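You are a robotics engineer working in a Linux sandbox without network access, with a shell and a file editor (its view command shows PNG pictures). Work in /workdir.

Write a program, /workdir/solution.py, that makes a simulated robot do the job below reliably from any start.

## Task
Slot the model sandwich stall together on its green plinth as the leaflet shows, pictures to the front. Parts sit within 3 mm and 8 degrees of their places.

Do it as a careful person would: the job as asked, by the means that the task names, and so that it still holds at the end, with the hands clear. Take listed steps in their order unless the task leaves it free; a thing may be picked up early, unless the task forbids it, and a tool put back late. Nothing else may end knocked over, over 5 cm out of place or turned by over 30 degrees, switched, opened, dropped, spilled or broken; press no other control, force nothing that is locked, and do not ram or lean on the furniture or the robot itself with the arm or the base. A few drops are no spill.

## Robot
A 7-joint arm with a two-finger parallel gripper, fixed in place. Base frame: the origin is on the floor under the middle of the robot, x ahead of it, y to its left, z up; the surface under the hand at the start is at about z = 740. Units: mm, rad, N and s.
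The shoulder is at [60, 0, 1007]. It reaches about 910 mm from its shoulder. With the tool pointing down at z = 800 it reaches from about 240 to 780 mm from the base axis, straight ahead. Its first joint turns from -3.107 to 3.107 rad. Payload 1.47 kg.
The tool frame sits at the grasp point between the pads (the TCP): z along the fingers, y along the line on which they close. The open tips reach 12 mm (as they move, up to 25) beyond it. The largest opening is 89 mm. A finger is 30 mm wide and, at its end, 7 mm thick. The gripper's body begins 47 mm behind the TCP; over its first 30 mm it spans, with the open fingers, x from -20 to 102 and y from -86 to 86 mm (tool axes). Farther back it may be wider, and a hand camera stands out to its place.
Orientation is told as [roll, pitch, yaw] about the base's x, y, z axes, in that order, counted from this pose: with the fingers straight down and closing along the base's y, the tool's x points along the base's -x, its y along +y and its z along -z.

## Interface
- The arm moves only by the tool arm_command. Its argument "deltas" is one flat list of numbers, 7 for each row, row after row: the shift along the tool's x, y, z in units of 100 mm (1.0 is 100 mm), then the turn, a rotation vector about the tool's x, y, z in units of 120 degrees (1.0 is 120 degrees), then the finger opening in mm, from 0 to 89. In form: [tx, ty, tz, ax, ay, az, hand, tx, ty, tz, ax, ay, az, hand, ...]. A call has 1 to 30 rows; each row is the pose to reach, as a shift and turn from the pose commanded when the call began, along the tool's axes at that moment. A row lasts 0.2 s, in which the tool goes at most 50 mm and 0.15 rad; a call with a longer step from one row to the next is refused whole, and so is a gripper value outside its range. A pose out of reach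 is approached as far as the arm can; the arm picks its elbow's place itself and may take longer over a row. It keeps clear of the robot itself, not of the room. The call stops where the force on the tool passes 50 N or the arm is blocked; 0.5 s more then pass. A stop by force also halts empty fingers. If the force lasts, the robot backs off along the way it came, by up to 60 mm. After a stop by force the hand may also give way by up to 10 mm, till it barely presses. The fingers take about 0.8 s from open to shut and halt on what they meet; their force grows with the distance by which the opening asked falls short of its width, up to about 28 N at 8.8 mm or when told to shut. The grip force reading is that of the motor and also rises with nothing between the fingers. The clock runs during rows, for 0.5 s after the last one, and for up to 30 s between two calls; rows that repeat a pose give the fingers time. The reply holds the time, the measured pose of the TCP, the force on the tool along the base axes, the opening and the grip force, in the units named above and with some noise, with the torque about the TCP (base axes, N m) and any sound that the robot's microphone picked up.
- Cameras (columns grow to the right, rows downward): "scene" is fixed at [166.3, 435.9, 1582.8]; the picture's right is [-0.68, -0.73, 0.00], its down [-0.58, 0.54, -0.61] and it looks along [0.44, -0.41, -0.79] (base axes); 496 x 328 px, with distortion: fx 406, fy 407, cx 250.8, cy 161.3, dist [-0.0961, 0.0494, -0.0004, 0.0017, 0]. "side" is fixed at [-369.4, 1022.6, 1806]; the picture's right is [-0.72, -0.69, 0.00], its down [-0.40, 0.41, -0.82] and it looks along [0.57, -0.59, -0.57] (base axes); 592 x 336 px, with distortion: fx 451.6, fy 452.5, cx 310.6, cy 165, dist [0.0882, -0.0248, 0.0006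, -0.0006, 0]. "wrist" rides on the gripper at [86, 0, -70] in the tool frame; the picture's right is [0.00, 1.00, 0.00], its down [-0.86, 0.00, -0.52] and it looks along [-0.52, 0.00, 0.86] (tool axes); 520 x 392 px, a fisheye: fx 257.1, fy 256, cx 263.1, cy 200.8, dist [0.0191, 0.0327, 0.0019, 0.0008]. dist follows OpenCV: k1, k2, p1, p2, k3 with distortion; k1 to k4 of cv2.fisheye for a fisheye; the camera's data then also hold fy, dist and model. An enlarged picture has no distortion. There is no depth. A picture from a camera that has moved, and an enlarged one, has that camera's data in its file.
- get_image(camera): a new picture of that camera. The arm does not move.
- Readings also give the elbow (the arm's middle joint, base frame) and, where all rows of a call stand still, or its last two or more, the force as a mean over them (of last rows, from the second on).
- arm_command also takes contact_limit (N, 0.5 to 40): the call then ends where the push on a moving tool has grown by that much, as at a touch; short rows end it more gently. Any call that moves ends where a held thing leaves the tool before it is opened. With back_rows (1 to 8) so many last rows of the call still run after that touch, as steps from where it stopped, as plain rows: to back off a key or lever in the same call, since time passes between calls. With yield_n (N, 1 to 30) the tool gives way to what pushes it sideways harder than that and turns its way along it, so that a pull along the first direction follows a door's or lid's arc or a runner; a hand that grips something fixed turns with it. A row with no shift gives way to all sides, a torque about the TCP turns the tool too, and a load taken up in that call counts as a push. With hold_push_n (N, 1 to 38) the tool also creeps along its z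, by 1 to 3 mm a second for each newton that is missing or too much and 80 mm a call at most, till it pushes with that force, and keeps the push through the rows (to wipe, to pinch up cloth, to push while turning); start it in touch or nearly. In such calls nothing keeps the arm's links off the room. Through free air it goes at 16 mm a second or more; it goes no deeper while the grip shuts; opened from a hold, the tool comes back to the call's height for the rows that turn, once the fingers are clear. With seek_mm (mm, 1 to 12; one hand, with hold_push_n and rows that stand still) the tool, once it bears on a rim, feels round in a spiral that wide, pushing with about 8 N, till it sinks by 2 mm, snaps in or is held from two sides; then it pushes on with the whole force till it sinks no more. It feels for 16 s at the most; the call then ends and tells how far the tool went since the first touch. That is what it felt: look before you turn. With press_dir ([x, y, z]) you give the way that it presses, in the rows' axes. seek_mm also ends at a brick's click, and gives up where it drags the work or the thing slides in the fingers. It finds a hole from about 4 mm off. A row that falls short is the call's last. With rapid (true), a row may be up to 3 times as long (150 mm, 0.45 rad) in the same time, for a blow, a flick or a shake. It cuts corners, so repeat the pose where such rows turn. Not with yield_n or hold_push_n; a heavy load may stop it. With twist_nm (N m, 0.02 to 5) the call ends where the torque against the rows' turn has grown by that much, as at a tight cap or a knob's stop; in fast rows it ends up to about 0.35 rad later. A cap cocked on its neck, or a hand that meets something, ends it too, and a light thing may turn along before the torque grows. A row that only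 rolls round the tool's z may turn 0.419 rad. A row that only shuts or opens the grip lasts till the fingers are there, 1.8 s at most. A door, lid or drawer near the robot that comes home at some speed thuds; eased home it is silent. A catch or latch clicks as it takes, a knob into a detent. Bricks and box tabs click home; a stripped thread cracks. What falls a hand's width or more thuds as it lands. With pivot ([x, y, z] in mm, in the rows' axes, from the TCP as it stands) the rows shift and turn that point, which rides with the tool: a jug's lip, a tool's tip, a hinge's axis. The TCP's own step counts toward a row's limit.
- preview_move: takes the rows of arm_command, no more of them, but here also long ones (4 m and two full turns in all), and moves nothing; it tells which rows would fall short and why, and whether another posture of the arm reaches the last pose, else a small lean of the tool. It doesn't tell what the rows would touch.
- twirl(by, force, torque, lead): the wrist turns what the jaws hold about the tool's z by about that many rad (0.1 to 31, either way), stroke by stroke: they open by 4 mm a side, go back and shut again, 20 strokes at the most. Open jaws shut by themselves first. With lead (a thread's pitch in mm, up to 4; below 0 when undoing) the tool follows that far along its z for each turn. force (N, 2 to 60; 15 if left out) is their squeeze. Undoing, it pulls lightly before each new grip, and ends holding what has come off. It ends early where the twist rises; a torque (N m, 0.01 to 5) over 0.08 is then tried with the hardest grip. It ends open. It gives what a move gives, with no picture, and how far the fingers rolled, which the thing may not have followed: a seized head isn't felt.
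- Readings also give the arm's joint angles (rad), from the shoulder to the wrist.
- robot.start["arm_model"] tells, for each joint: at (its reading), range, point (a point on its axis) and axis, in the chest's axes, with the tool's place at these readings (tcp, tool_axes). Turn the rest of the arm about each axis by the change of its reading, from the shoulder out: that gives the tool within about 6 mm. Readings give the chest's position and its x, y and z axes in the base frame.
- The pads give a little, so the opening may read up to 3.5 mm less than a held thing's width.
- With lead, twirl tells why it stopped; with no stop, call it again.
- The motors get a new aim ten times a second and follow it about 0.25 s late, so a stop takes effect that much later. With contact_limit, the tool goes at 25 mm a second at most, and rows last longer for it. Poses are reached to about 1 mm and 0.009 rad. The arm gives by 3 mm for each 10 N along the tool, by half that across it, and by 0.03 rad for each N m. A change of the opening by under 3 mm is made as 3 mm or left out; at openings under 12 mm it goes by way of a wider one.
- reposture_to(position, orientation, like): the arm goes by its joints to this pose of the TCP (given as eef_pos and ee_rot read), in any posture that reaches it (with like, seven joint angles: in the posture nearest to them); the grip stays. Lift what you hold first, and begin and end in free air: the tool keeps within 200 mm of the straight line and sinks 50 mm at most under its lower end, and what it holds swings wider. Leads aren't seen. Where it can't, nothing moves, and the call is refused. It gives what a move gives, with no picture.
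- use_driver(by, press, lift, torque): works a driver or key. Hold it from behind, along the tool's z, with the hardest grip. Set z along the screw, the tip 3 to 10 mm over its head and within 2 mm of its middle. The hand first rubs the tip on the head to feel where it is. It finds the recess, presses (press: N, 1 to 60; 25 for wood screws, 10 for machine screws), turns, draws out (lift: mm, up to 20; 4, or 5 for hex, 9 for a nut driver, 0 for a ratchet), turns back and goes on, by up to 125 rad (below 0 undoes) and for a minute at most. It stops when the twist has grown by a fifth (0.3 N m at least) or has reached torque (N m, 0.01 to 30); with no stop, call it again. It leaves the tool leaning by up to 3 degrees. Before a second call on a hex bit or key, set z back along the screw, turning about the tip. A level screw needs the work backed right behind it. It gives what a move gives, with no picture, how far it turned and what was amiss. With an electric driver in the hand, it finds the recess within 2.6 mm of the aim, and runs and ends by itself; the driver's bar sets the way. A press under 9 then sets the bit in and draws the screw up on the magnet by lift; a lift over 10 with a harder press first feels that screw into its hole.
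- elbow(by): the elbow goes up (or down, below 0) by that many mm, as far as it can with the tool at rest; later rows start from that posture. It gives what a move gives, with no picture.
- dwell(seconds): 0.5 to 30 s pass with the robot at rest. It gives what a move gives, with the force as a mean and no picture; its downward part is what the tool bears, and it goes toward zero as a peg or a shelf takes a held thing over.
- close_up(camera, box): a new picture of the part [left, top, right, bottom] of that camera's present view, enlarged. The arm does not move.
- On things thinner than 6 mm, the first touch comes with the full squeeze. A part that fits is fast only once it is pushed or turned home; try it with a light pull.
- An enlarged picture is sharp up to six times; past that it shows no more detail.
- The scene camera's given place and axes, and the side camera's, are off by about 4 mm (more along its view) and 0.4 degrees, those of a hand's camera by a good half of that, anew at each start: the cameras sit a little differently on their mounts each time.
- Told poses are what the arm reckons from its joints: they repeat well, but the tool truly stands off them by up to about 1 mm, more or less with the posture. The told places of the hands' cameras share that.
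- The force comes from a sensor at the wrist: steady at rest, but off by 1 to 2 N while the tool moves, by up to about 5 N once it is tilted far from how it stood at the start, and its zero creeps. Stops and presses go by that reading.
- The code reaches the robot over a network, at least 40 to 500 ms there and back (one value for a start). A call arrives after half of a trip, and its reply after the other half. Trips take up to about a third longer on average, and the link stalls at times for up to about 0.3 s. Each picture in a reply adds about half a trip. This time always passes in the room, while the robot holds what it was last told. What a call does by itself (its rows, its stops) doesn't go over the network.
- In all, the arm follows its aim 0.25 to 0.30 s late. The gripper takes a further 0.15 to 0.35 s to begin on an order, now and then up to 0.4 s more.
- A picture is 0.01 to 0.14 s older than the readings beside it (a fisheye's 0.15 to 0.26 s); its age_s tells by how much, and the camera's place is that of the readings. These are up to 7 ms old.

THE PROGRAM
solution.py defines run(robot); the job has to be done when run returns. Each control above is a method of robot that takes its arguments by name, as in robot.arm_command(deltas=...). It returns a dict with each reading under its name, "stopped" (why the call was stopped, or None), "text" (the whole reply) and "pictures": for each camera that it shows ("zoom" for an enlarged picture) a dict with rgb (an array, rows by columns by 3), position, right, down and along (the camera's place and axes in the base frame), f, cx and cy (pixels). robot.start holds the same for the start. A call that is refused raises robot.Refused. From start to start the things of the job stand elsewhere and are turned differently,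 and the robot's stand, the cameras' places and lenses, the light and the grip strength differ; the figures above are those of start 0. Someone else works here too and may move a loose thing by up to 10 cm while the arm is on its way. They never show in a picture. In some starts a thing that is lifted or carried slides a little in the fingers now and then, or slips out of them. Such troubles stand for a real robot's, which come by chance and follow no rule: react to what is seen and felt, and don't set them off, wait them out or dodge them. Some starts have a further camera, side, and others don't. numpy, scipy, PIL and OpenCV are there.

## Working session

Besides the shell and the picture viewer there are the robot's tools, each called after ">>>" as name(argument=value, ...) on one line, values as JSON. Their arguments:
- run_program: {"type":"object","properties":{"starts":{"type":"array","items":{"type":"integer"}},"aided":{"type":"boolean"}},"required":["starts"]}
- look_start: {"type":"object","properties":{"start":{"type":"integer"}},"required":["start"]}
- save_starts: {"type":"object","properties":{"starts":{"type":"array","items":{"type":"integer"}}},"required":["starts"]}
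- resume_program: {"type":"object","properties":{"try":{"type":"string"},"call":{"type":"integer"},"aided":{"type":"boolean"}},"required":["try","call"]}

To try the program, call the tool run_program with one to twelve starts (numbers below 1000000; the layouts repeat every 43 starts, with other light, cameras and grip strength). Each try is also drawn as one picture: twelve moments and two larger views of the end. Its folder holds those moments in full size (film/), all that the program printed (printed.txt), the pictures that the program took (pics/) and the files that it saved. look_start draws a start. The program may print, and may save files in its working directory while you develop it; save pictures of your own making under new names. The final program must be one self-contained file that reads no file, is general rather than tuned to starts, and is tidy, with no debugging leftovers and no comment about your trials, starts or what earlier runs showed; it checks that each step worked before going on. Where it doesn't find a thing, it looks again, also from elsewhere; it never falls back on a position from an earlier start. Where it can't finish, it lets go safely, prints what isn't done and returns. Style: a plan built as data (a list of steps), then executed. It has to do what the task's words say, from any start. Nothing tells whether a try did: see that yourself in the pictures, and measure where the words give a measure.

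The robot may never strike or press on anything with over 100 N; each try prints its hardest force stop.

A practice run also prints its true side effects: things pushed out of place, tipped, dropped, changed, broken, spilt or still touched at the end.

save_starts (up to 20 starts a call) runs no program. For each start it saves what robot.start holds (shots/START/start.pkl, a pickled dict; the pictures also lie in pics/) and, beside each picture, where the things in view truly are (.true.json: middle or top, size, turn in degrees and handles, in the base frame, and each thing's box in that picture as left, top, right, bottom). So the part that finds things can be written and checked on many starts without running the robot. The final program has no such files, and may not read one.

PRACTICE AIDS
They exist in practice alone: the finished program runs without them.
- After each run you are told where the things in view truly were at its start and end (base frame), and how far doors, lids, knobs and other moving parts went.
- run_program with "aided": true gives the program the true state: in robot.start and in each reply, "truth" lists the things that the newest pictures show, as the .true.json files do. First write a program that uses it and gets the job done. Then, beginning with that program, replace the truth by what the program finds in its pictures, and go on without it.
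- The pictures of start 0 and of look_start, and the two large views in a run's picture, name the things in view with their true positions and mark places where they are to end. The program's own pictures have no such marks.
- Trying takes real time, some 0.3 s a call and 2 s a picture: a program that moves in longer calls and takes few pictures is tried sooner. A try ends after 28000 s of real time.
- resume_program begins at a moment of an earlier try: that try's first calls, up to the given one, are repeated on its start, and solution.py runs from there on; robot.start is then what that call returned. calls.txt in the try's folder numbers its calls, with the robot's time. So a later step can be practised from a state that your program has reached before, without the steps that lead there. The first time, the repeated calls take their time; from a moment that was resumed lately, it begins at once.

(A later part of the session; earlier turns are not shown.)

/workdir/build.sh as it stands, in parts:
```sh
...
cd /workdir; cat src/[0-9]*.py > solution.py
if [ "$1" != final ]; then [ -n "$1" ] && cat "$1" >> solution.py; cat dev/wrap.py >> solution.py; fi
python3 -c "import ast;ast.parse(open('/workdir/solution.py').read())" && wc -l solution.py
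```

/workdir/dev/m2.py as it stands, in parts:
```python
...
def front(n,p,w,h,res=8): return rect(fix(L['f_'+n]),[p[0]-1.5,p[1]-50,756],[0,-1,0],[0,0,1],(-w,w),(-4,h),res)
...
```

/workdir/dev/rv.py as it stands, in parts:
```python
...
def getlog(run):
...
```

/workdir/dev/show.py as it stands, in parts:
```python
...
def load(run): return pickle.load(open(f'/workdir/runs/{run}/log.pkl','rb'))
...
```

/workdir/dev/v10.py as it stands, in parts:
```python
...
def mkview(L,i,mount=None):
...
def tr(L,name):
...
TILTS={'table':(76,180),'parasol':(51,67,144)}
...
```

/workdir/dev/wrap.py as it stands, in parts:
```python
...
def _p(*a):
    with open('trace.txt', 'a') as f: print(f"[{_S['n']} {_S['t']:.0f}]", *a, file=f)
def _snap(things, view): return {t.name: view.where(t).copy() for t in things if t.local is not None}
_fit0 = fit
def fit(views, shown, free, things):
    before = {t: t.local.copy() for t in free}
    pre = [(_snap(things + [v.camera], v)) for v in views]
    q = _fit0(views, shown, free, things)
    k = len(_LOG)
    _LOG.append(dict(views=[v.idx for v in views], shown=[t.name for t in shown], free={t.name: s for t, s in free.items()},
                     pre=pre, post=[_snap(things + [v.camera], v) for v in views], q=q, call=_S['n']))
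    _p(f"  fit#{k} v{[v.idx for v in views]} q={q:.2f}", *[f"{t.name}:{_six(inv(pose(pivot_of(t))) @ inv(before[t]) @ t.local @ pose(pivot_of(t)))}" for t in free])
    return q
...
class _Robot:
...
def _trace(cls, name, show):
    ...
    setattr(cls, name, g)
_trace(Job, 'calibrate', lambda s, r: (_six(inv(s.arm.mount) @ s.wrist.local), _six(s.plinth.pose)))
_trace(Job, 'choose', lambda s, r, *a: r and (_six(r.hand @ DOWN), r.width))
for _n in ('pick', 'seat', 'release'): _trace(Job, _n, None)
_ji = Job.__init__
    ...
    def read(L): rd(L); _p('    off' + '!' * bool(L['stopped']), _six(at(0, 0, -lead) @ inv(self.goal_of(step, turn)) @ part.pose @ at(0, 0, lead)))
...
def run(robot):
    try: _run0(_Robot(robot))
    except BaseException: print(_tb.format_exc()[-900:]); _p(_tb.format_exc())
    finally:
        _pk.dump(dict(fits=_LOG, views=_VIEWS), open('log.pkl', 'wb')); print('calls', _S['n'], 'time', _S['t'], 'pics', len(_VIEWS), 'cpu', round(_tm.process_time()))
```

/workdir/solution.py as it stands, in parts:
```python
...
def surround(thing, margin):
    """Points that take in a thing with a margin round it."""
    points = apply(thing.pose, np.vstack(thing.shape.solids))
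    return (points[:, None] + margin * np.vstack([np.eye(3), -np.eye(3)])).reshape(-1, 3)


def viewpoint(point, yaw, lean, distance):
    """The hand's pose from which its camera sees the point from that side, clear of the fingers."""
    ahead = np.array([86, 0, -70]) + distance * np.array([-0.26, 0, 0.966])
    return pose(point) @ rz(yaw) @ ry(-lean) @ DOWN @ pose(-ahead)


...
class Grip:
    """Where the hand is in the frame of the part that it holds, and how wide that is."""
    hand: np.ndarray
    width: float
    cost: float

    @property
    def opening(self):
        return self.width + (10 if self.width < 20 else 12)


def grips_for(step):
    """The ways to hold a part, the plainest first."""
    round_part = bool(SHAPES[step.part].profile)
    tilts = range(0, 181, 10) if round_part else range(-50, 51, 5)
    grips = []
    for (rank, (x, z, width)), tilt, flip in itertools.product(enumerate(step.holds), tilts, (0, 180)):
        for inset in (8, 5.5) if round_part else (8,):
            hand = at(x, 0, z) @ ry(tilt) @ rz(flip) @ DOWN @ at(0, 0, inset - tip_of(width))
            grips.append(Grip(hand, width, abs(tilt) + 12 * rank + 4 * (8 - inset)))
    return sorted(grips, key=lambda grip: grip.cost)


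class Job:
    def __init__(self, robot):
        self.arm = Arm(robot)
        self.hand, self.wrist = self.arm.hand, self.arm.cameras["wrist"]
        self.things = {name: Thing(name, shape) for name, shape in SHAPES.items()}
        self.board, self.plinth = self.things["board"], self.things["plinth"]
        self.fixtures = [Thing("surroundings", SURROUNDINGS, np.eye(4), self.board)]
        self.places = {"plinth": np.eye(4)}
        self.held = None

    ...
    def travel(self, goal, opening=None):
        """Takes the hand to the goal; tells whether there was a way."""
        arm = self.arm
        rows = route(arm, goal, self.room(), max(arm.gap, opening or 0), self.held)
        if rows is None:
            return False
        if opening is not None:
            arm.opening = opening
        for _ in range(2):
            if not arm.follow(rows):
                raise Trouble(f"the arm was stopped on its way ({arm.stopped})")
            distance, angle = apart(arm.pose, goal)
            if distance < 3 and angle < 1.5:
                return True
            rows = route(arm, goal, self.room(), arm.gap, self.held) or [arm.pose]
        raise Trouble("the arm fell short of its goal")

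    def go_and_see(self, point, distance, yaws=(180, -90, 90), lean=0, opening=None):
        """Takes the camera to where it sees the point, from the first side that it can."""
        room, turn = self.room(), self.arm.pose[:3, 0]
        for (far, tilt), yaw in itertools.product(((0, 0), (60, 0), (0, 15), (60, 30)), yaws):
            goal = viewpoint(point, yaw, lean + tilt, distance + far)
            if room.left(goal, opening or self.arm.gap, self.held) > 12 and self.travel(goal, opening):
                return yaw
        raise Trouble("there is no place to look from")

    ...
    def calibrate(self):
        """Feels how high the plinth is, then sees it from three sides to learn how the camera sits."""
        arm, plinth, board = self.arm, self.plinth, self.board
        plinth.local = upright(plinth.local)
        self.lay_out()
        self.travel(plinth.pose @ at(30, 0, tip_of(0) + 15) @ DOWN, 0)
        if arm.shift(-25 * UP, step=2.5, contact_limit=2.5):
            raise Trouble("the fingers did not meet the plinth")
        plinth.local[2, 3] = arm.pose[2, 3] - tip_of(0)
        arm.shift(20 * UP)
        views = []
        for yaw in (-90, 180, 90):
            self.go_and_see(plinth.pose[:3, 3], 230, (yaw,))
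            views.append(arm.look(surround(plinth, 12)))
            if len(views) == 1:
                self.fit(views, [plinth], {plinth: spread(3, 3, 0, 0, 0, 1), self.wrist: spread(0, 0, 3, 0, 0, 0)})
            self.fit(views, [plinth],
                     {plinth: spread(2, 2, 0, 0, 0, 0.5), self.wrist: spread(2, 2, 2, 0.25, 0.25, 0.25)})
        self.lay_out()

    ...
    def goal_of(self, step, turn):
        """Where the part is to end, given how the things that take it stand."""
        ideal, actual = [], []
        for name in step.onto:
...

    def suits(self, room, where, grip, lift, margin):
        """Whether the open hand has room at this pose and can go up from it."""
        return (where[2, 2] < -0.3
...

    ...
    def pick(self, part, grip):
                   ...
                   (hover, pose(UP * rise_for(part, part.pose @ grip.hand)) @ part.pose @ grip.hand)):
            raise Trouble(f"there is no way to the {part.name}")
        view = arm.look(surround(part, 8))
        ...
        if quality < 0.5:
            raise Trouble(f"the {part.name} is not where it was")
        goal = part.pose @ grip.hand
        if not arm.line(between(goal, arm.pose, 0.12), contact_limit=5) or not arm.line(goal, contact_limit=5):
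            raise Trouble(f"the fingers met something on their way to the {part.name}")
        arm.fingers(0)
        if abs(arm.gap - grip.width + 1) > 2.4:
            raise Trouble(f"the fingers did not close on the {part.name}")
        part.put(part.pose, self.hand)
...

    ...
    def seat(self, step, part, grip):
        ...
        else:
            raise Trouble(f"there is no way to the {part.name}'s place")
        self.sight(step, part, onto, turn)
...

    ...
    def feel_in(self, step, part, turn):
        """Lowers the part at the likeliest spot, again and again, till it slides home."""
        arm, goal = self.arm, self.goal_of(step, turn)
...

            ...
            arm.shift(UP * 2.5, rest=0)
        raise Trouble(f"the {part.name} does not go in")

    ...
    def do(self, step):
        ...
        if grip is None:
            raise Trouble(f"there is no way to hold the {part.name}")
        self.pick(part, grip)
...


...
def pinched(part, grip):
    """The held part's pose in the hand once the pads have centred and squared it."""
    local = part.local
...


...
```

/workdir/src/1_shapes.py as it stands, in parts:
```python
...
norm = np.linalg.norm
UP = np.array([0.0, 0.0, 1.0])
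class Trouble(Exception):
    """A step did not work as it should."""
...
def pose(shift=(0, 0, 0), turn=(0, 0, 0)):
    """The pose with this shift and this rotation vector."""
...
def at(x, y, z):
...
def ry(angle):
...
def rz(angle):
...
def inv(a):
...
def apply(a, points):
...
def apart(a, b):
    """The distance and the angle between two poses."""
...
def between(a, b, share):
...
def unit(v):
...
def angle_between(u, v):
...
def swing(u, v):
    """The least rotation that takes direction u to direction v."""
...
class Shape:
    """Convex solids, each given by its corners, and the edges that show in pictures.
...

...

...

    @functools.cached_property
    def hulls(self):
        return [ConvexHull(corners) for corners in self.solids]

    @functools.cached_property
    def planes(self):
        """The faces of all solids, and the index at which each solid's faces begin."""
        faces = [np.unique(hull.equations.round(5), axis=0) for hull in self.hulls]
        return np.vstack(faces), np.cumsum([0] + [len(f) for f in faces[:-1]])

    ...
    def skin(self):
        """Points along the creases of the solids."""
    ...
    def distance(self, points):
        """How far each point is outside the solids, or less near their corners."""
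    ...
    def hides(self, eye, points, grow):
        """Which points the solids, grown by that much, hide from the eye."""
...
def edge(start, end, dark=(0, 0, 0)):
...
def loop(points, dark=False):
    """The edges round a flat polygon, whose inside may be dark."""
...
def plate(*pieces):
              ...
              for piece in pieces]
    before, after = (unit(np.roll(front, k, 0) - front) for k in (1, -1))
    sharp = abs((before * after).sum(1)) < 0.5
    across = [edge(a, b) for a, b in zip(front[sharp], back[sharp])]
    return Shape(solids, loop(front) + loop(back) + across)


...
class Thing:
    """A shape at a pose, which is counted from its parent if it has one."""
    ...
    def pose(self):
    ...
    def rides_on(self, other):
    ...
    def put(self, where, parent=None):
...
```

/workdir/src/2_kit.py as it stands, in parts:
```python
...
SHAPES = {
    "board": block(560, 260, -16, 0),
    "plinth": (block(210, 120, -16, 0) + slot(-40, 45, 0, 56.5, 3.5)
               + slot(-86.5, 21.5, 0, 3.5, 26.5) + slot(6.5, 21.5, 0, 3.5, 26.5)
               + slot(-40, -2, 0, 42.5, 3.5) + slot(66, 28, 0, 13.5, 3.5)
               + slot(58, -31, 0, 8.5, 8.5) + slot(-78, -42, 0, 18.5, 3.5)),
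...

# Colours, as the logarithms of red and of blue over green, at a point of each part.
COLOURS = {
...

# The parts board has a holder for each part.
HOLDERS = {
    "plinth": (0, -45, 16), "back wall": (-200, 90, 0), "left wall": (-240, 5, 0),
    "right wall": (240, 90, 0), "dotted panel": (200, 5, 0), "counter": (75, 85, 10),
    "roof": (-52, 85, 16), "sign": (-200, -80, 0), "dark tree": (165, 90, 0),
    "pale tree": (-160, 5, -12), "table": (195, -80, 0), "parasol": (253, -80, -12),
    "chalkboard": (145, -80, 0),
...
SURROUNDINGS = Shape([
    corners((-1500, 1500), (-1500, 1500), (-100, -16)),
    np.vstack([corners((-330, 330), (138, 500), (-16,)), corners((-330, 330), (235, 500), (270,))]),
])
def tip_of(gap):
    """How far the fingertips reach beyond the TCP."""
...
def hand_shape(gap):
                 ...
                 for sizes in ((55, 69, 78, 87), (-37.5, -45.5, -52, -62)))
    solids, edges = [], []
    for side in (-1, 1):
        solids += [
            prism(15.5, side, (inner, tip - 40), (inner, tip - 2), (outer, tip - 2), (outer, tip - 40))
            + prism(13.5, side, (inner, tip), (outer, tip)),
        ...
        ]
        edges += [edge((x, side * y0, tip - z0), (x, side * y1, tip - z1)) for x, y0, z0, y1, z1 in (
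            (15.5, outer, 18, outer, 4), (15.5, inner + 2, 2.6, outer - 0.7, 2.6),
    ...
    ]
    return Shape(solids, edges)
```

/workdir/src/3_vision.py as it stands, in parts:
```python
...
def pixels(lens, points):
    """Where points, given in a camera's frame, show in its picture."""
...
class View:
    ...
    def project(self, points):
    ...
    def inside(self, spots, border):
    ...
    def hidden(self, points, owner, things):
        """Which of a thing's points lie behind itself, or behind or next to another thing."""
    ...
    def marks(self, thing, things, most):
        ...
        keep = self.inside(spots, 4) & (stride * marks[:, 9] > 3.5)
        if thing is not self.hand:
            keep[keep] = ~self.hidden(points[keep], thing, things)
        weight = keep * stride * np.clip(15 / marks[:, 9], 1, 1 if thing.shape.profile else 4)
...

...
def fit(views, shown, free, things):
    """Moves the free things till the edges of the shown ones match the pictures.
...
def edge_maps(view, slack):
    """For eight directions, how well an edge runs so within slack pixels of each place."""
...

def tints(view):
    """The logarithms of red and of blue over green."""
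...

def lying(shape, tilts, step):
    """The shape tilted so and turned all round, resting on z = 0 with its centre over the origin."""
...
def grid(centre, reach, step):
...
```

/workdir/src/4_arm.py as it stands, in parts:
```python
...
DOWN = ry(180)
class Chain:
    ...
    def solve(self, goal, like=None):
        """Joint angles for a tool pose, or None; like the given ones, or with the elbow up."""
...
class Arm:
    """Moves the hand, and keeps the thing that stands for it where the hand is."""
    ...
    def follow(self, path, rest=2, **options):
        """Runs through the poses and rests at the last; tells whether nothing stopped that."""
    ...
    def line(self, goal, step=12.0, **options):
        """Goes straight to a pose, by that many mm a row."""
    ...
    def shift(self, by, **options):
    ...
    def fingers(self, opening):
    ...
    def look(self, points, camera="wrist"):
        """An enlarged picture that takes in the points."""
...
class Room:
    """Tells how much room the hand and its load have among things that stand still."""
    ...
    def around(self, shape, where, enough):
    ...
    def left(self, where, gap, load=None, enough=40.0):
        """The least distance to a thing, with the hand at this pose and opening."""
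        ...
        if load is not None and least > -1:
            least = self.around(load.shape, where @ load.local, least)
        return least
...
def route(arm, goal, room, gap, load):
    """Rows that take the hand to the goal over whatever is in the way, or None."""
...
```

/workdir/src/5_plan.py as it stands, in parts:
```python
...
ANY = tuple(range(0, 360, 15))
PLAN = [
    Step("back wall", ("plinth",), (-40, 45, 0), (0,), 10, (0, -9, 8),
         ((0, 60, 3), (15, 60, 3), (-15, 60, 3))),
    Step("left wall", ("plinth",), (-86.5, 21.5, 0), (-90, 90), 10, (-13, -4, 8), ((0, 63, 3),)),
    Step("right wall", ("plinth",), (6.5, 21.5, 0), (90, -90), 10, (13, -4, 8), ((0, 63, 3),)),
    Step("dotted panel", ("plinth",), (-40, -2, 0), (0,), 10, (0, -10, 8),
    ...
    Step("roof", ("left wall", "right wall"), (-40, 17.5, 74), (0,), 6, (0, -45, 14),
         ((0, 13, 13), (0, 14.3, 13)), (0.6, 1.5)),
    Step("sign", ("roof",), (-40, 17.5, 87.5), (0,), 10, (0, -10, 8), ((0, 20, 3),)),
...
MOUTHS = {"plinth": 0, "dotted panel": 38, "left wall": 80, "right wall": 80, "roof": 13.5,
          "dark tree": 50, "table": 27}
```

```bash
cd /workdir
python3 - <<'E'
p='src/3_vision.py'; s=open(p).read()
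a=s.index("def tints(view):"); b=s.index("def lying(shape")
s=s[:a]+'''def tints(rgb):
    """The logarithms of red and of blue over green."""
    logs = np.log(cv2.GaussianBlur(rgb, (0, 0), 1.2) + 4)
    return logs[..., ::2] - logs[..., 1:2]


def likeness(view, thing, size):
    """How much each pixel stands out from what is round it, and has the thing's tint."""
    ground = cv2.medianBlur(view.rgb.astype(np.uint8), min(255, int(2.2 * size) | 1))
    change = np.log((cv2.GaussianBlur(view.rgb, (0, 0), 1.0) + 4) / (ground + 4.0))
    shadow = np.clip(change.mean(2, keepdims=True), -0.3, 0)
    odd = 1 - np.exp(-((change - shadow) ** 2).sum(2) / 0.2**2)
    if thing.name not in TINTS:
        return odd
    tint = np.array(TINTS[thing.name])
    return odd * np.exp(-((tints(view.rgb) - tint) ** 2).sum(2) / (0.35 + 0.3 * norm(tint)) ** 2)


def search(view, thing, rests, places, gap, most):
    """Scores and poses, that gap apart, for a thing in one of the rests at one of the places."""
    camera, shape = view.where(view.camera), thing.shape
    places = places[view.inside(view.project(places), 3)]
    if not len(places):
        return []
    scale = view.lens["f"] / np.median(norm(places - view.eye, axis=1))
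    maps = edge_maps(view, max(1, round(scale * max(1.5, shape.radius / 25))))
    alike = likeness(view, thing, 2 * scale * shape.radius)

    def lookup(points):
        found = np.rint(pixels(view.lens, points)).astype(int)
        return np.clip(found, 0, view.size - 1).T[::-1]

    seen = apply(inv(camera), places).astype(np.float32)
    promise = cv2.blur(alike, (int(2 * scale * shape.radius) | 1,) * 2)[tuple(lookup(seen))]
    keep = promise > 0.1 * min(0.3, promise.max())
    places, seen = places[keep], seen[keep]
    cells = np.unique(np.floor(places[:, :2] / 120), axis=0, return_inverse=True)[1].ravel()
    found = []
    for cell, rest in itertools.product(np.unique(cells), rests):
        here = np.flatnonzero(cells == cell)
        middle, turn = places[here].mean(0), (rest[:3, :3].T @ camera[:3, :3]).astype(np.float32)
        origins = seen[here, None] + (rest[:3, 3] @ camera[:3, :3]).astype(np.float32)
        body = alike[tuple(lookup(origins + shape.flesh @ turn))].mean(0)
        good = np.argsort(-body)[:400]
        eye = apply(inv(rest), view.eye - middle)
        marks = shape.marks(eye)
        marks = marks[::max(1, len(marks) // 160)]
        marks = marks[~shape.hides(eye, marks[:, :3], -0.15)]
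        points = middle + apply(rest, marks[:, :3])
        ways = view.project(points + marks[:, 3:6] @ rest[:3, :3].T) - view.project(points)
        bins = np.rint(np.arctan2(ways[:, 1], ways[:, 0]) * 8 / np.pi).astype(int) % 8
        rows, columns = lookup(origins[good] + marks[:, :3].astype(np.float32) @ turn)
        score = np.average(maps[bins[:, None], rows, columns], 0, norm(ways, axis=1)) * body[good]
        found += [(score[k], pose(places[here[good[k]]]) @ rest) for k in np.argsort(-score)[:2]]
    best = []
    for score, where in sorted(found, key=lambda item: -item[0]):
        if len(best) < most and all(mismatch(shape, where, other) > gap for _, other in best):
            best.append((score, where))
    return best


def mismatch(shape, a, b):
    """How far apart the ends of a shape are in two poses."""
    x = 0 if shape.profile else shape.radius
    points = shape.centre + corners((-x, x), (0,), (-shape.radius, shape.radius)) * 0.7
    return norm(apply(a, points) - apply(b, points), axis=1).max()


'''+s[b:]
open(p,'w').write(s)
p='src/1_shapes.py'; s=open(p).read()
s=s.replace('''    @functools.cached_property
    def centre(self):''','''    @functools.cached_property
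    def flesh(self):
        """Points spread through the solids."""
        corners = np.vstack(self.solids)
        points = np.random.default_rng(0).uniform(corners.min(0), corners.max(0), (600, 3))
        return points[self.distance(points) < 0][:40].astype(np.float32)

    @functools.cached_property
    def centre(self):''')
s=s.replace('''    before, after = (unit(np.roll(front, k, 0) - front) for k in (1, -1))
    sharp = abs((before * after).sum(1)) < 0.5
    across = [edge(a, b) for a, b in zip(front[sharp], back[sharp])]
    return Shape(solids, loop(front) + loop(back) + across)''','''    return Shape(solids, loop(front) + loop(back) + [edge(a, b) for a, b in zip(front, back)])''')
open(p,'w').write(s)
p='src/2_kit.py'; s=open(p).read()
a=s.index("# Colours, as"); b=s.index("# The parts board has")
s=s[:a]+'''# The things of one plain colour, as the logarithms of red and of blue over green.
TINTS = {"plinth": (-0.13, -0.5), "table": (0.05, -0.1), "parasol": (0.6, -1.4)}

'''+s[b:]
a=s.index("        edges += [edge((x, side"); b=s.index("    solids += [\n        np.vstack([corners((-22")
s=s[:a]+s[b:]
s=s.replace("solids, edges = [], []","solids = []").replace("return Shape(solids, edges)","return Shape(solids)")
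open(p,'w').write(s)
p='src/3_vision.py'; s=open(p).read()
s=s.replace('''        if thing is not self.hand:
            keep[keep] = ~self.hidden''','''        keep[keep] = ~self.hidden''')
open(p,'w').write(s)
E
cd dev; cat > v11.py <<'E'
from v10 import *
for r in ('014_start8','014_start24','014_start26','014_start30'):
    L=getlog(r)
    for name,i0 in (('table',12),('parasol',15)):
        t=tr(L,'model '+name); c=np.array(t['centre']); th=Thing(name,SHAPES[name]); rests=lying(th.shape,TILTS[name],15)
        for i in (4,0,1,2,3,i0,i0+1,i0+2):
            v=mkview(L,i)
            if not v.inside(v.project(c[None]),5)[0]: continue
            t0=time.time(); close=i>i0
            places=grid(np.array([550,0,740.]),480,4) if not close else grid(np.r_[c[:2]+(9,7),740],36,2)
            G=search(v,th,rests,places,12 if close else 60,4); t1=time.time(); out=[]
            for sc,g in G:
                th.local=g; q=fit([v],[th],{th:np.array([3,3,3,6,6,0.])},[th,v.hand]) if close else 0; out.append(f"{sc:.2f}:{norm(th.centre-c):.0f}"+f"/{angle_between(th.pose[:3,2],UP):.0f}/{q:.2f}"*close)
            print(r[9:],name,t['tilt'],'v',i,f'{t1-t0:.1f}s',*out)
E
python3 v11.py
```

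```text
8 table 180 v 4 7.6s 0.39:336 0.37:480 0.37:464 0.37:318
8 table 180 v 1 2.0s 0.32:9 0.27:348 0.24:179 0.21:363
8 table 180 v 12 2.3s 0.42:4 0.33:250 0.25:159 0.23:107
8 table 180 v 13 0.4s 0.61:1/180/0.90 0.24:4/78/0.30 0.23:7/83/0.24 0.23:8/71/0.28
8 table 180 v 14 0.5s 0.52:1/180/0.91 0.23:8/81/0.25 0.23:6/81/0.30 0.21:8/80/0.30
8 parasol 144 v 4 22.7s 0.23:10 0.22:27 0.20:35 0.09:531
8 parasol 144 v 1 3.9s 0.32:5 0.24:27 0.08:46 0.06:44
8 parasol 144 v 15 3.3s 0.36:3 0.31:12 0.16:33 0.07:35
8 parasol 144 v 16 1.7s 0.35:2/144/0.88 0.31:6/151/0.44 0.29:8/151/0.48 0.27:18/149/0.51
8 parasol 144 v 17 1.6s 0.33:2/144/0.88 0.28:20/59/0.57 0.24:10/53/0.43 0.23:23/139/0.28
24 table 180 v 4 7.5s 0.39:31 0.35:541 0.34:550 0.34:512
24 table 180 v 1 1.9s 0.32:11 0.26:252 0.23:336 0.19:260
24 table 180 v 12 2.6s 0.39:2 0.35:292 0.30:151 0.27:322
24 table 180 v 13 0.5s 0.59:4/180/0.82 0.26:8/80/0.26 0.23:9/70/0.29 0.22:6/81/0.27
24 table 180 v 14 0.5s 0.53:4/180/0.85 0.24:7/83/0.25 0.23:8/79/0.26 0.21:8/80/0.30
24 parasol 51 v 4 18.3s 0.14:21 0.14:37 0.12:146 0.11:183
24 parasol 51 v 0 5.0s 0.18:17 0.15:43 0.12:180 0.12:136
24 parasol 51 v 15 6.0s 0.27:3 0.22:26 0.09:173 0.09:39
24 parasol 51 v 16 1.1s 0.32:3/51/0.94 0.24:29/54/0.41 0.24:32/67/0.40 0.22:10/57/0.63
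24 parasol 51 v 17 1.2s 0.37:3/51/0.87 0.26:9/56/0.54 0.16:10/146/0.28 0.16:24/50/0.28
26 table 76 v 4 6.5s 0.38:463 0.35:444 0.34:476 0.34:473
26 table 76 v 2 1.8s 0.28:9 0.22:105 0.22:148 0.22:251
26 table 76 v 12 3.6s 0.37:2 0.31:351 0.30:260 0.27:124
26 table 76 v 13 0.5s 0.60:1/76/0.98 0.19:8/174/0.29 0.18:11/175/0.26 0.18:9/77/0.27
26 table 76 v 14 0.4s 0.59:1/76/0.97 0.19:10/176/0.30 0.19:13/78/0.32 0.18:11/77/0.25
26 parasol 51 v 4 16.3s 0.28:1 0.19:36 0.11:26 0.11:307
26 parasol 51 v 3 5.2s 0.35:1 0.21:31 0.13:313 0.12:319
26 parasol 51 v 15 3.1s 0.43:1 0.39:18 0.09:34 0.07:44
26 parasol 51 v 16 0.8s 0.33:1/51/0.98 0.26:34/129/0.70 0.23:7/41/0.38 0.22:14/56/0.53
26 parasol 51 v 17 0.8s 0.39:1/51/0.98 0.25:9/56/0.65 0.25:27/53/0.42 0.23:23/142/0.28
30 table 180 v 4 7.8s 0.40:547 0.38:436 0.34:645 0.31:2
30 table 180 v 3 2.3s 0.36:5 0.27:110 0.24:271 0.20:412
30 table 180 v 12 3.8s 0.34:403 0.33:4 0.24:363 0.24:269
30 table 180 v 13 0.4s 0.49:1/180/0.83 0.21:9/72/0.27 0.21:7/83/0.29 0.20:7/81/0.30
30 table 180 v 14 0.5s 0.54:2/180/0.88 0.24:5/84/0.32 0.22:6/81/0.32 0.21:7/80/0.31
30 parasol 144 v 4 18.3s 0.37:8 0.34:5 0.13:436 0.13:32
30 parasol 144 v 1 3.0s 0.09:34 0.05:208 0.05:228 0.04:238
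30 parasol 144 v 15 7.1s 0.57:1 0.52:13 0.14:28 0.12:33
30 parasol 144 v 16 0.8s 0.55:2/144/0.98 0.49:6/155/0.79 0.45:9/156/0.67 0.42:2/145/0.98
30 parasol 144 v 17 0.8s 0.52:2/144/0.98 0.40:22/66/0.46 0.36:11/50/0.41 0.35:23/136/0.46
```

```bash
cd /workdir; cp -r src dev/src_v1; cat > src/6_job.py <<'E'


# ---------------------------------------------------------------- looking

BENCH = 740.0
AHEAD = np.array([550.0, 60.0, BENCH])
VANTAGES = corners((390, 620), (-400, -150, 100, 350), (BENCH,))


def surround(thing, margin):
    """Points that take in a thing with a margin round it."""
    points = apply(thing.pose, np.vstack(thing.shape.solids))
    return (points[:, None] + margin * np.vstack([np.eye(3), -np.eye(3)])).reshape(-1, 3)


def viewpoint(point, yaw, lean, distance):
    """The hand's pose from which its camera sees the point from that side, clear of the fingers."""
    ahead = np.array([86, 0, -70]) + distance * np.array([-0.26, 0, 0.966])
    return pose(point) @ rz(yaw) @ ry(-lean) @ DOWN @ pose(-ahead)


def upright(where):
    result = swing(where[:3, 2], UP) @ where
    result[:3, 3] = where[:3, 3]
    return result


class Workplace:
    """Keeps track of where the things are, and takes the hand about among them."""

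    def __init__(self, robot):
        self.arm = Arm(robot)
        self.hand, self.wrist = self.arm.hand, self.arm.cameras["wrist"]
        self.things = {name: Thing(name, shape) for name, shape in SHAPES.items()}
        self.board, self.plinth = self.things["board"], self.things["plinth"]
        self.surroundings = Thing("surroundings", SURROUNDINGS, np.eye(4), self.board)
        self.lost, self.clutter, self.held = set(), [], None

    def present(self):
        return [thing for thing in self.things.values()
                if thing.local is not None and thing not in self.lost]

    def room(self, without=None, clutter=True):
        standing = [thing for thing in self.things.values() if thing.local is not None
                    and thing not in (self.held, without) and thing not in self.lost - {self.plinth}]
        if self.board.local is not None:
            standing.append(self.surroundings)
        return Room(standing + self.clutter * clutter)

    def floor_at(self, points):
        """The points, each put down on what a thing would lie on there."""
        points = np.array(points, float)
        points[:, 2] = BENCH + 16 if self.board.local is None else self.board.pose[2, 3] - 16
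        for thing in (self.board, self.plinth):
            if thing in self.present():
                flat = apply(inv(thing.pose), points) * (1, 1, 0)
                points[thing.shape.distance(flat - UP) < 0, 2] = thing.pose[2, 3]
        return points

    def travel(self, goal, opening=None):
        """Takes the hand to the goal; tells whether there was a way."""
        arm = self.arm
        for again in range(3):
            gap = max(arm.gap, opening or 0)
            rows = (route(arm, goal, self.room(), gap, self.held)
                    or self.clutter and route(arm, goal, self.room(clutter=False), gap, self.held))
            if not rows:
                return False
            arm.opening = arm.opening if opening is None else opening
            if not arm.follow(rows):
                raise Trouble(f"the arm stopped on its way ({arm.stopped})")
            distance, angle = apart(arm.pose, goal)
            if distance < 3 + again and angle < 1.5 + again:
                return True
        return False

    def go_and_see(self, point, distance, yaws=(-90, 90, 180)):
        """Takes the camera to where it sees the point, from the first side that it can."""
        room = self.room()
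        for (far, lean), yaw in itertools.product(((0, 0), (60, 0), (0, 15), (60, 30)), yaws):
            goal = viewpoint(point, yaw, lean, distance + far)
            if room.left(goal, self.arm.gap, self.held) > 12 and self.travel(goal):
                return True
        return False

    def fit(self, views, shown, free):
        return fit(views, shown, free, [self.hand, *self.present()])

    def survey(self):
        """Finds the plinth, the board and the parts that may have rolled off it."""
        arm, plinth, board = self.arm, self.plinth, self.board
        self.find(plinth)
        board.put(plinth.pose @ inv(at(*HOLDERS["plinth"])))
        parts = [thing for thing in self.things.values() if thing not in (board, plinth)]
        for part in parts:
            part.put(board.pose @ at(*HOLDERS[part.name]), board)
        self.calibrate()
        board.put(plinth.pose @ inv(at(*HOLDERS["plinth"])))
        views = []
        for point in apply(board.pose, [(-150, 0, 0), (150, 0, 0)]):
            if self.go_and_see(point, 330):
                views.append(arm.look(grid(point, 170, 170)))
        self.fit(views, [board], {board: (25, 25, 0, 0, 0, 5)})
        if self.fit(views, [board], {board: (2, 2, 0, 0, 0, 0.4)}) < 0.5:
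            raise Trouble("the parts board was not found")
        scene = arm.look(surround(board, 20), "scene")
        for reach in (4, 1):
            self.fit([scene], self.present(), {scene.camera: reach * np.repeat((1, 0.1), 3)})
        loose = [part for part in parts if part.shape.profile]
        self.lost |= {part for part in loose if not self.confirm(part)}
        for part in loose:
            if part in self.lost:
                self.find(part)

    def calibrate(self):
        """Feels how high the plinth is, then sees it from three sides to learn how the camera sits."""
        arm, plinth = self.arm, self.plinth
        if (not self.travel(plinth.pose @ at(30, 0, tip_of(0) + 18) @ DOWN, 0)
                or arm.shift(-32 * UP, step=2.5, contact_limit=2.5)):
            raise Trouble("the fingers did not meet the plinth")
        plinth.local[2, 3] = arm.pose[2, 3] - tip_of(0)
        arm.shift(20 * UP)
        views = []
        for yaw in (-90, 180, 90):
            if self.go_and_see(plinth.pose[:3, 3], 230, (yaw,)):
                views.append(arm.look(surround(plinth, 12)))
                self.fit(views[-1:], [plinth], {plinth: (3, 3, 0, 0, 0, 1), self.wrist: (0, 0, 2, 0, 0, 0)})
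                quality = self.fit(views, [plinth], {plinth: (2, 2, 0, 0, 0, 0.5),
                                                     self.wrist: (2, 2, 2, 0.25, 0.25, 0.25)})
        if len(views) < 2 or quality < 0.85:
            raise Trouble("the plinth did not stay where it was seen")

    def confirm(self, part, yaws=(-90, 90, 180)):
        """Whether a close look shows the part where it is thought to be."""
        return (self.go_and_see(part.centre, 200, yaws)
                and self.refit([self.arm.look(surround(part, 10))], part) > 0.6)

    def refit(self, views, part):
        """Measures anew a part that stands where it was."""
        spread = (1.5, 1.5, 0.5, 1.5, 1.5, 0) if part.shape.profile else (1, 1, 0.1, 1, 0.2, 0.5)
        before = part.local
        quality = self.fit(views, [part], {part: spread})
        if quality < 0.6:
            part.local = before
        return quality

    def candidates(self, view, thing, places, gap, most):
        """Scores and poses of the thing at those of the places that the view shows."""
        places = self.floor_at(places)
        others = [other for other in self.present() if not other.rides_on(thing)]
        others += [self.hand] + [self.surroundings] * (self.board.local is not None)
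        places = places[~view.hidden(places + 6 * UP, None, others)]
        rests = lying(thing.shape, RESTS[thing.name], 15 if thing.shape.profile else 6)
        return search(view, thing, rests, places, gap, most)

    def find(self, thing):
        """Looks for a thing from above: round where it last was, then ever farther off."""
        last = AHEAD if thing.local is None else thing.centre
        self.lost.add(thing)
        for point in self.floor_at([last, *sorted(VANTAGES, key=lambda p: norm(p - last))]):
            if not self.go_and_see(point, 330):
                continue
            view = self.arm.look(grid(point, 180, 180))
            places = grid(point, 280, max(4, thing.shape.radius / 20))
            for score, guess in self.candidates(view, thing, places, 2.5 * thing.shape.radius, 3):
                if score > 0.2 and self.examine(thing, apply(guess, thing.shape.centre)):
                    self.lost.remove(thing)
                    return
        raise Trouble(f"the {thing.name} was not found")

    def examine(self, thing, point):
        """Whether close looks show the thing near the point; it is then put there."""
        arm, reach = self.arm, thing.shape.radius + 25
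        if not self.go_and_see(point, 170 + 0.8 * reach):
            return False
        views, before = [arm.look(grid(point, reach, reach))], (thing.local, thing.parent)
        places = grid(point, 36, max(2, thing.shape.radius / 35))
        level = thing is self.plinth
        spread = (4, 4, 10 * (self.board.local is None), 0, 0, 3) if level else (3, 3, 4, 5, 5, 4)
        tried = [(0.0, None)]
        for _, guess in self.candidates(views[0], thing, places, 12, 4):
            thing.put(guess)
            tried.append((self.fit(views, [thing], {thing: spread}), thing.local))
        quality, thing.local = max(tried, key=lambda item: item[0])
        if quality > 0.7 and not level and self.go_and_see(thing.centre, 200, (180, 135, -135)):
            views.append(arm.look(surround(thing, 20)))
            quality = self.fit(views, [thing], {thing: spread})
        if quality <= 0.7:
            thing.local, thing.parent = before
        elif not level:
            self.note_clutter(thing)
        return quality > 0.7

    def note_clutter(self, part):
        """Takes what is coloured on the bench round the part for something to keep off."""
        view = self.arm.look(grid(part.centre, 150, 150))
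        points = self.floor_at(grid(part.centre, 200, 5))
        spots = np.rint(view.project(points + 10 * UP)).astype(int)
        seen = view.inside(spots, 1) & (points[:, 2] < self.board.pose[2, 3] - 8)
        seen &= ~view.hidden(points + 10 * UP, None, [self.hand, self.surroundings, part, *self.present()])
        if seen.sum() < 500:
            return
        tint = tints(view.rgb)[tuple(spots[seen].T[::-1])]
        seen[seen] = norm(tint - np.median(tint, 0), axis=1) > 0.3
        mask = cv2.morphologyEx(seen.reshape(81, 81).astype(np.uint8), cv2.MORPH_OPEN, np.ones((4, 4)))
        count, labels = cv2.connectedComponents(mask)
        for label in range(1, count):
            foot = points[labels.ravel() == label]
            foot = foot[ConvexHull(foot[:, :2]).vertices]
            top = (3 * foot + foot.mean(0)) / 4 + 55 * UP
            self.clutter.append(Thing("clutter", Shape([np.vstack([foot, foot + 25 * UP, top])]), np.eye(4)))


# ---------------------------------------------------------------- holding

@dataclass
class Grip:
    """Where the hand is in the frame of the part that it holds, and how wide that is."""
    hand: np.ndarray
    width: float
    cost: float

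    @property
    def opening(self):
        return self.width + (10 if self.width < 20 else 12)


def grips_for(step):
    """The ways to hold a part, the plainest first."""
    shape, grips = SHAPES[step.part], []
    alone = Room([Thing(step.part, shape, np.eye(4))])
    tilts = range(0, 181, 10) if shape.profile else range(-50, 51, 5)
    insets = (11, 8, 5.5) if shape.profile else (8,)
    for (rank, (x, z, width)), tilt, inset in itertools.product(enumerate(step.holds), tilts, insets):
        for flip in (0, 180):
            hand = at(x, 0, z) @ ry(tilt) @ rz(flip) @ DOWN @ at(0, 0, inset - tip_of(width))
            grip = Grip(hand, width, abs(tilt) + 12 * rank - 4 * inset)
            if alone.left(hand, grip.opening, enough=3) > 1.5:
                grips.append(grip)
    return sorted(grips, key=lambda grip: grip.cost)


def pinched(part, grip):
    """The held part's pose in the hand once the pads have centred and squared it."""
    local = part.local
    point = apply(grip.hand, (0, 0, tip_of(grip.width) - 8))
    spot = apply(local, point) * (1, 0, 1)
    if part.shape.profile:
        squared = swing(local[:3, 2], local[:3, 2] * (1, 0, 1)) @ local
    else:
        squared = swing(local[:3, :3] @ grip.hand[:3, 1], np.array([0, 1.0, 0])) @ local
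    return pose(spot - apply(squared, point)) @ squared


def rolls_of(part):
    """The poses that the part may as well be taken to have: a round one's, rolled about its axis."""
    where = part.pose
    if not part.shape.profile:
        return [where]
    if abs(where[2, 2]) < 0.98:
        where = where @ rz(np.degrees(np.arctan2(where[2, 1], where[2, 0])))
    rolls = [where @ rz(roll) for roll in ANY]
    return sorted((r for r in rolls if abs(r[2, 1]) < 0.3), key=lambda r: round(abs(r[2, 1]), 1))


def way_out(room, where, gap):
    """The shift, along the fingers or straight up, on which the open hand has the more room."""
    ways = (-40 * where[:3, 2], 40 * UP)
    rooms = [min(room.left(pose(way * share) @ where, gap, enough=6) for share in (0.25, 0.5, 1))
             for way in ways]
    return ways[rooms[1] > rooms[0] + 0.5]


# ---------------------------------------------------------------- the job

class Job(Workplace):
    """Takes the parts and fits them."""

    def __init__(self, robot):
        super().__init__(robot)
        self.places, self.grip = {"plinth": np.eye(4)}, None

    def goal_of(self, step, turn):
        """Where the part is to end, given how the things that take it stand."""
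        ideal, actual = [], []
        for name in step.onto:
            mouth = [(x, 0, MOUTHS[name]) for x in (-10, 10)]
            ideal += list(apply(self.places[name], mouth))
            actual += list(apply(inv(self.plinth.pose) @ self.things[name].pose, mouth))
        ideal, actual = (np.array(points)[:, :2] @ (1, 1j) for points in (ideal, actual))
        yaw = np.angle(((actual - actual.mean()) * np.conj(ideal - ideal.mean())).sum())
        middle = actual.mean() + (complex(*step.place[:2]) - ideal.mean()) * np.exp(1j * yaw)
        local = at(middle.real, middle.imag, step.place[2]) @ rz(np.degrees(yaw) + turn)
        return upright(self.plinth.pose @ local)

    def suits(self, room, where, grip, lift, margin):
        """Whether the open hand has room at this pose and can go up from it."""
        return (where[2, 2] < -0.3
                and all(room.left(pose(UP * z) @ where, grip.opening, enough=margin + 1) > margin
                        for z in (0, lift / 2))
                and all(self.arm.chain.solve(pose(UP * z) @ where) is not None for z in (lift, 0)))

    def choose(self, step, part, goals, lift):
        """A grip on the part as it lies with which it can be put at one of the goals, or None."""
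        grips = grips_for(step)
        for margin, clutter in ((5.0, True), (2.0, True), (2.0, False))[:2 + bool(self.clutter)]:
            room = self.room(part, clutter)
            for grip in grips:
                starts = (r for r in rolls_of(part) if self.suits(room, r @ grip.hand, grip, 30, margin))
                start = next(starts, None)
                if start is not None and any(self.suits(room, goal @ grip.hand, grip, lift, margin)
                                             for goal in goals):
                    part.put(start)
                    return grip
        return None

    def pick(self, part, grip):
        arm, goal = self.arm, part.pose @ grip.hand
        way = way_out(self.room(), goal, grip.opening)
        if not any(self.travel(pose(shift) @ goal, grip.opening) for shift in (way, 30 * UP)):
            raise Trouble(f"there is no way to the {part.name}")
        if self.refit([arm.look(surround(part, 8))], part) < 0.6:
            self.lost.add(part)
            raise Trouble(f"the {part.name} is not where it was")
        goal = part.pose @ grip.hand
        if not all(arm.line(stop, contact_limit=5) for stop in (between(goal, arm.pose, 0.12), goal)):
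            raise Trouble(f"the fingers met something on their way to the {part.name}")
        arm.fingers(0)
        if abs(arm.gap - grip.width + 1) > 2.4:
            raise Trouble(f"the fingers did not close on the {part.name}")
        part.put(part.pose, self.hand)
        part.local = pinched(part, grip)
        self.held, self.grip = part, grip
        arm.shift(UP * 24, step=4)
        self.check_hold()

    def check_hold(self):
        if self.arm.gap < max(1.2, self.grip.width - 5):
            raise Trouble(f"the {self.held.name} has slipped out")

    def let_go(self, where, parent=None):
        """Opens the fingers, takes the part to be at that pose and draws the hand away."""
        arm = self.arm
        arm.fingers(self.grip.opening)
        self.held.put(where, parent)
        self.held = None
        arm.shift(way_out(self.room(), arm.pose, arm.gap), step=7, contact_limit=6)

    def clear_spots(self, tilt, part):
        """Poses of the part, tilted so, on the bench before the board and well away from things."""
        others = [thing for thing in self.present() + self.clutter if thing is not part]
        points = self.floor_at(apply(self.board.pose, corners(range(-200, 201, 50), (-215,), (0,))))
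        room = np.min([other.shape.distance(apply(inv(other.pose), points + 8 * UP)) for other in others], 0)
        order = np.argsort(norm(points - part.centre, axis=1) - 10 * np.minimum(room, 80))
        return [pose(point) @ rest for point in points[order[:2]] for rest in lying(part.shape, [tilt], 30)]

    def put_down(self, spots):
        """Lowers the held part at the first of the poses that suits, till it touches."""
        arm, part, room = self.arm, self.held, self.room()
        for margin, spot in itertools.product((5.0, 1.0, -3.0), spots):
            goal = spot @ inv(part.local)
            if self.suits(room, goal, self.grip, 25, margin) and self.travel(pose(25 * UP) @ goal):
                break
        else:
            raise Trouble(f"there is no place to put the {part.name} down")
        arm.shift(-35 * UP, step=3, contact_limit=2.5, rest=0)
        self.let_go(part.pose)
        self.lost.add(part)

    def fetch(self, step, part):
        """Takes the part so that it can go in; one that lies on its head is first laid on its side."""
        for _ in range(3):
            if part in self.lost:
                self.find(part)
            goals = [self.goal_of(step, turn) for turn in step.turns]
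            grip = self.choose(step, part, goals, step.depth + 8)
            if grip is not None:
                return self.pick(part, grip)
            spots = self.clear_spots(SIDE_TILTS.get(part.name, 0), part)
            grip = self.choose(step, part, spots, 25)
            if grip is None:
                break
            self.pick(part, grip)
            self.put_down(spots)
        raise Trouble(f"there is no way to hold the {part.name}")

    def seat(self, step, part):
        """Brings the held part beside its place, measures, slides it in and lets go."""
        room = self.room()
        for margin, turn in itertools.product((12.0, 5.0, 2.0, 0.5), step.turns):
            goal = self.goal_of(step, turn)
            wait = pose(self.plinth.pose[:3, :3] @ (*step.aside, step.depth + 15)) @ goal
            if (self.suits(room, goal @ inv(part.local), self.grip, step.depth + 8, margin)
                    and self.travel(wait @ inv(part.local))):
                break
        else:
            raise Trouble(f"there is no way to the {part.name}'s place")
        self.sight(step, part, turn)
        self.feel_in(step, part, turn)
        self.places[part.name] = at(*step.place) @ rz(turn)
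        self.let_go(self.goal_of(step, turn), self.plinth)

    def sight(self, step, part, turn):
        """Measures what takes the held part, and the part, which may have slid in the fingers."""
        arm, plinth = self.arm, self.plinth
        self.check_hold()
        mouth = self.goal_of(step, turn) @ at(0, 0, step.depth)
        view = arm.look(np.vstack([surround(part, 10), apply(mouth, part.shape.skin)]))
        views = [view, arm.look(surround(part, 15), "scene")]
        before = plinth.local
        if self.fit([view], [plinth], {plinth: (1, 1, 0, 0, 0, 0.4)}) < 0.6:
            plinth.local = before
            if not self.confirm_plinth():
                self.lost.add(plinth)
                raise Trouble("the plinth is not where it was")
        for name in set(step.onto) - {"plinth"}:
            thing = self.things[name]
            self.fit([view], [thing], {thing: (0.4, 0.4, 0.1, 0.4, 0.2, 0.4)})
        if part.shape.profile:
            self.fit(views, [part], {part: (2.5, 1, 3.5, 2, 4, 0)})
            self.fit([view], [part], {part: (0.7, 0.7, 0.5, 1, 1, 0)})
        else:
            self.fit(views, [part], {part: (1.5, 0.4, 4, 0.4, 2, 0.4)})
            self.fit([view], [part], {part: (0.4, 0.4, 0.1, 0.3, 0.2, 0.3)})

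    def confirm_plinth(self):
        plinth = self.plinth
        view = self.arm.look(surround(plinth, 15))
        return self.fit([view], [plinth], {plinth: (3, 3, 0, 0, 0, 1.5)}) > 0.6

    def feel_in(self, step, part, turn):
        """Lowers the part at the likeliest spot, again and again, till it slides home."""
        arm = self.arm
        lead = part.shape.skin[:, 2].min() if step.depth < 30 else 36
        spots = grid(0, 3, 0.1)[:, :2]
        chance = 1 / (1 + ((spots / (0.6, 0.4)) ** 2).sum(1)) ** 2.5
        height = step.depth + 11

        def offset():
            return apply(inv(self.goal_of(step, turn)) @ part.pose, (0, 0, lead)) - (0, 0, lead)

        def window(spot):
            return 1 / (1 + (((spots - spot) / step.play) ** 6).sum(-1))

        for _ in range(12):
            goal, trials = self.goal_of(step, turn), spots[np.argsort(-chance)[:200]]
            best = trials[np.argmax(window(trials[:, None]) @ chance)]
            for _ in range(5):
                wanted = goal @ at(*best, height) @ inv(part.local)
                if apart(arm.pose, wanted)[1] < 0.35:
                    wanted = pose(goal[:3, :3] @ (np.r_[best, height] - offset())) @ arm.pose
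                arm.line(wanted, step=4, contact_limit=4)
                if window(offset()[:2]) @ chance > 0.7 * window(best) @ chance:
                    break
            arm.shift(-UP * (offset()[2] + 6), step=3, contact_limit=4, rest=0)
            self.check_hold()
            if abs(offset()[2]) > 1.5:
                self.sight(step, part, turn)
            if offset()[2] < -3:
                raise Trouble(f"the {part.name} has missed its place")
            if offset()[2] < 1.8:
                return
            chance *= 1 - 0.9 * window(offset()[:2])
            height = offset()[2] + 2.5
            arm.shift(UP * 2.5, rest=0)
        raise Trouble(f"the {part.name} does not go in")

    def sits_well(self, part, views):
        """Whether the views show the fitted part at its place."""
        before, place = part.local, self.plinth.pose @ self.places[part.name]
        quality = self.fit(views, [part], {part: (0.8, 0.8, 1.2, 1, 1, 0 if part.shape.profile else 1)})
        distance = norm(part.centre - apply(place, part.shape.centre))
        if quality < 0.5:
            part.local = before
        return quality >= 0.5 and distance < 2.6 and apart(part.pose, place)[1] < 6

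    def check(self, part):
        arm = self.arm
        views = [arm.look(surround(part, 10)), arm.look(surround(part, 15), "scene")]
        if self.sits_well(part, views):
            return
        for yaws in ((135, 90), (-135, -90)):
            if self.go_and_see(part.centre, 220, yaws):
                views = views[2:] + [arm.look(surround(part, 15))]
                if self.sits_well(part, views):
                    return
        raise Trouble(f"the {part.name} does not sit at its place")

    def recover(self):
        """Gets the hand clear after a trouble, and notes a part that has left it."""
        arm = self.arm
        arm.follow([arm.pose], rest=4)
        if self.held is None:
            arm.fingers(max(arm.opening, arm.gap + 10) if arm.opening < 10 else arm.opening)
        elif arm.gap < max(1.2, self.grip.width - 5):
            self.held.put(self.held.pose)
            self.lost.add(self.held)
            self.held = None
        arm.shift(UP * 30, step=5, contact_limit=10)

    def do(self, step):
        """Does a step, trying anew after a trouble; tells whether it is done."""
        part = self.things[step.part]
        for _ in range(5):
            try:
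                if self.plinth in self.lost:
                    self.find(self.plinth)
                if self.held is None:
                    self.fetch(step, part)
                self.seat(step, part)
                self.check(part)
                return True
            except Trouble as trouble:
                print(f"{step.part}: {trouble}")
                self.recover()
        return False


def run(robot):
    job = Job(robot)
    job.survey()
    for step in PLAN:
        if not job.do(step):
            print("not done:", step.part)
            return
    job.go_and_see(job.plinth.centre, 330)
    print("The stall is complete.")
E
python3 - <<'E'
import re
p='src/5_plan.py'; s=open(p).read()
s=re.sub(r'(10|6|72|20), \((-?\d+), (-?\d+), \d+\),',r'\1, (\2, \3),',s)
s=s.replace("(0, 13, 13), (0, 14.3, 13)","(0, 13, 13), (0, 14.3, 13)")
open(p,'w').write(s)
p='src/2_kit.py'; s=open(p).read()
s=s.replace("# The parts board has",'''# How far the things are tilted when they lie loose.
RESTS = {name: (90,) for name in SHAPES} | {
    "plinth": (0,), "counter": (0,), "roof": (0,), "table": (76, 180), "parasol": (51, 67, 90, 144)}

# Let go at this tilt, a round part comes to rest on its side.
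SIDE_TILTS = {"table": 100, "parasol": 67}

# The parts board has''')
open(p,'w').write(s)
p='src/4_arm.py'; s=open(p).read()
s=s.replace("least = self.around(load.shape, where @ load.local, least)","least = self.around(load.shape, pose(-6 * UP) @ where @ load.local, least)")
open(p,'w').write(s)
p='dev/wrap.py'; s=open(p).read()
s=s.replace("_trace(Job, 'calibrate'","_trace(Workplace, 'calibrate'")
s=s.replace("for _n in ('pick', 'seat', 'release'): _trace(Job, _n, None)","for _n in ('pick', 'seat', 'put_down', 'check', 'recover'): _trace(Job, _n, None)\n_trace(Workplace, 'find', lambda s, r, t: (t.centre, round(angle_between(t.pose[:3, 2], UP)), len(s.clutter)))\n_trace(Workplace, 'examine', lambda s, r, t, p: (p, r))\n_print = print\ndef print(*a): _print(*a); _p('PRINT', *a)")
s=s.replace("    except BaseException: print(_tb.format_exc()[-900:]); _p(_tb.format_exc())","    except BaseException: _print(_tb.format_exc()[-300:]); _p(_tb.format_exc())")
s=s.replace("for t in things if t.local is not None}","for t in things if t.local is not None}").replace("pre = [(_snap(things + [v.camera], v)) for v in views]","things0 = things; things = list(things) + [t for t in shown if t not in things]\n    pre = [(_snap(things + [v.camera], v)) for v in views]").replace("q = _fit0(views, shown, free, things)","q = _fit0(views, shown, free, things0)")
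open(p,'w').write(s)
E
cat src/5_plan.py | sed -n 17,42p; grep -n "spread" src/3_vision.py
```

```text
ANY = tuple(range(0, 360, 15))
PLAN = [
    Step("back wall", ("plinth",), (-40, 45, 0), (0,), 10, (0, -9),
         ((0, 60, 3), (15, 60, 3), (-15, 60, 3))),
    Step("left wall", ("plinth",), (-86.5, 21.5, 0), (-90, 90), 10, (-13, -4), ((0, 63, 3),)),
    Step("right wall", ("plinth",), (6.5, 21.5, 0), (90, -90), 10, (13, -4), ((0, 63, 3),)),
    Step("dotted panel", ("plinth",), (-40, -2, 0), (0,), 10, (0, -10),
         ((0, 24, 3), (0, 28, 3), (0, 32, 3))),
    Step("counter", ("dotted panel",), (-40, -2, 32), (0,), 6, (0, -24), ((0, 5, 24),)),
    Step("roof", ("left wall", "right wall"), (-40, 17.5, 74), (0,), 6, (0, -45),
         ((0, 13, 13), (0, 14.3, 13)), (0.6, 1.5)),
    Step("sign", ("roof",), (-40, 17.5, 87.5), (0,), 10, (0, -10), ((0, 20, 3),)),
    Step("dark tree", ("plinth",), (66, 28, 0), (0,), 10, (0, -9), ((0, 44, 3), (0, 52, 3))),
    Step("pale tree", ("dark tree",), (66, 28, 0), (90, -90), 72, (0, -14),
         ((20.5, 50, 3), (-20.5, 50, 3)), (0.5, 0.8)),
    Step("table", ("plinth",), (58, -31, 0), ANY, 10, (0, -26),
         ((0, 23, 34), (0, 1.5, 22)), (1.0, 1.0)),
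    Step("parasol", ("table",), (58, -31, 7), ANY, 20, (0, -12), ((0, 56, 46),), (1.5, 1.5)),
    Step("chalkboard", ("plinth",), (-78, -42, 0), (0,), 10, (0, -9),
         ((0, 30, 3), (-4, 39, 3))),
]

# The height on each thing at which it takes another part.
MOUTHS = {"plinth": 0, "dotted panel": 38, "left wall": 80, "right wall": 80, "roof": 13.5,
          "dark tree": 50, "table": 27}
118:        for mover, spread in free.items():
122:            columns.append(sign * np.c_[growth @ where[:3, :3], lever @ where[:3, :3]] * spread)
140:    """Improves each guess, a move in units of the spreads; returns the best of them."""
190:        for (thing, spread), part in zip(free.items(), step.reshape(-1, 6)):
191:            pivot, change = pivot_of(thing), part * spread
```

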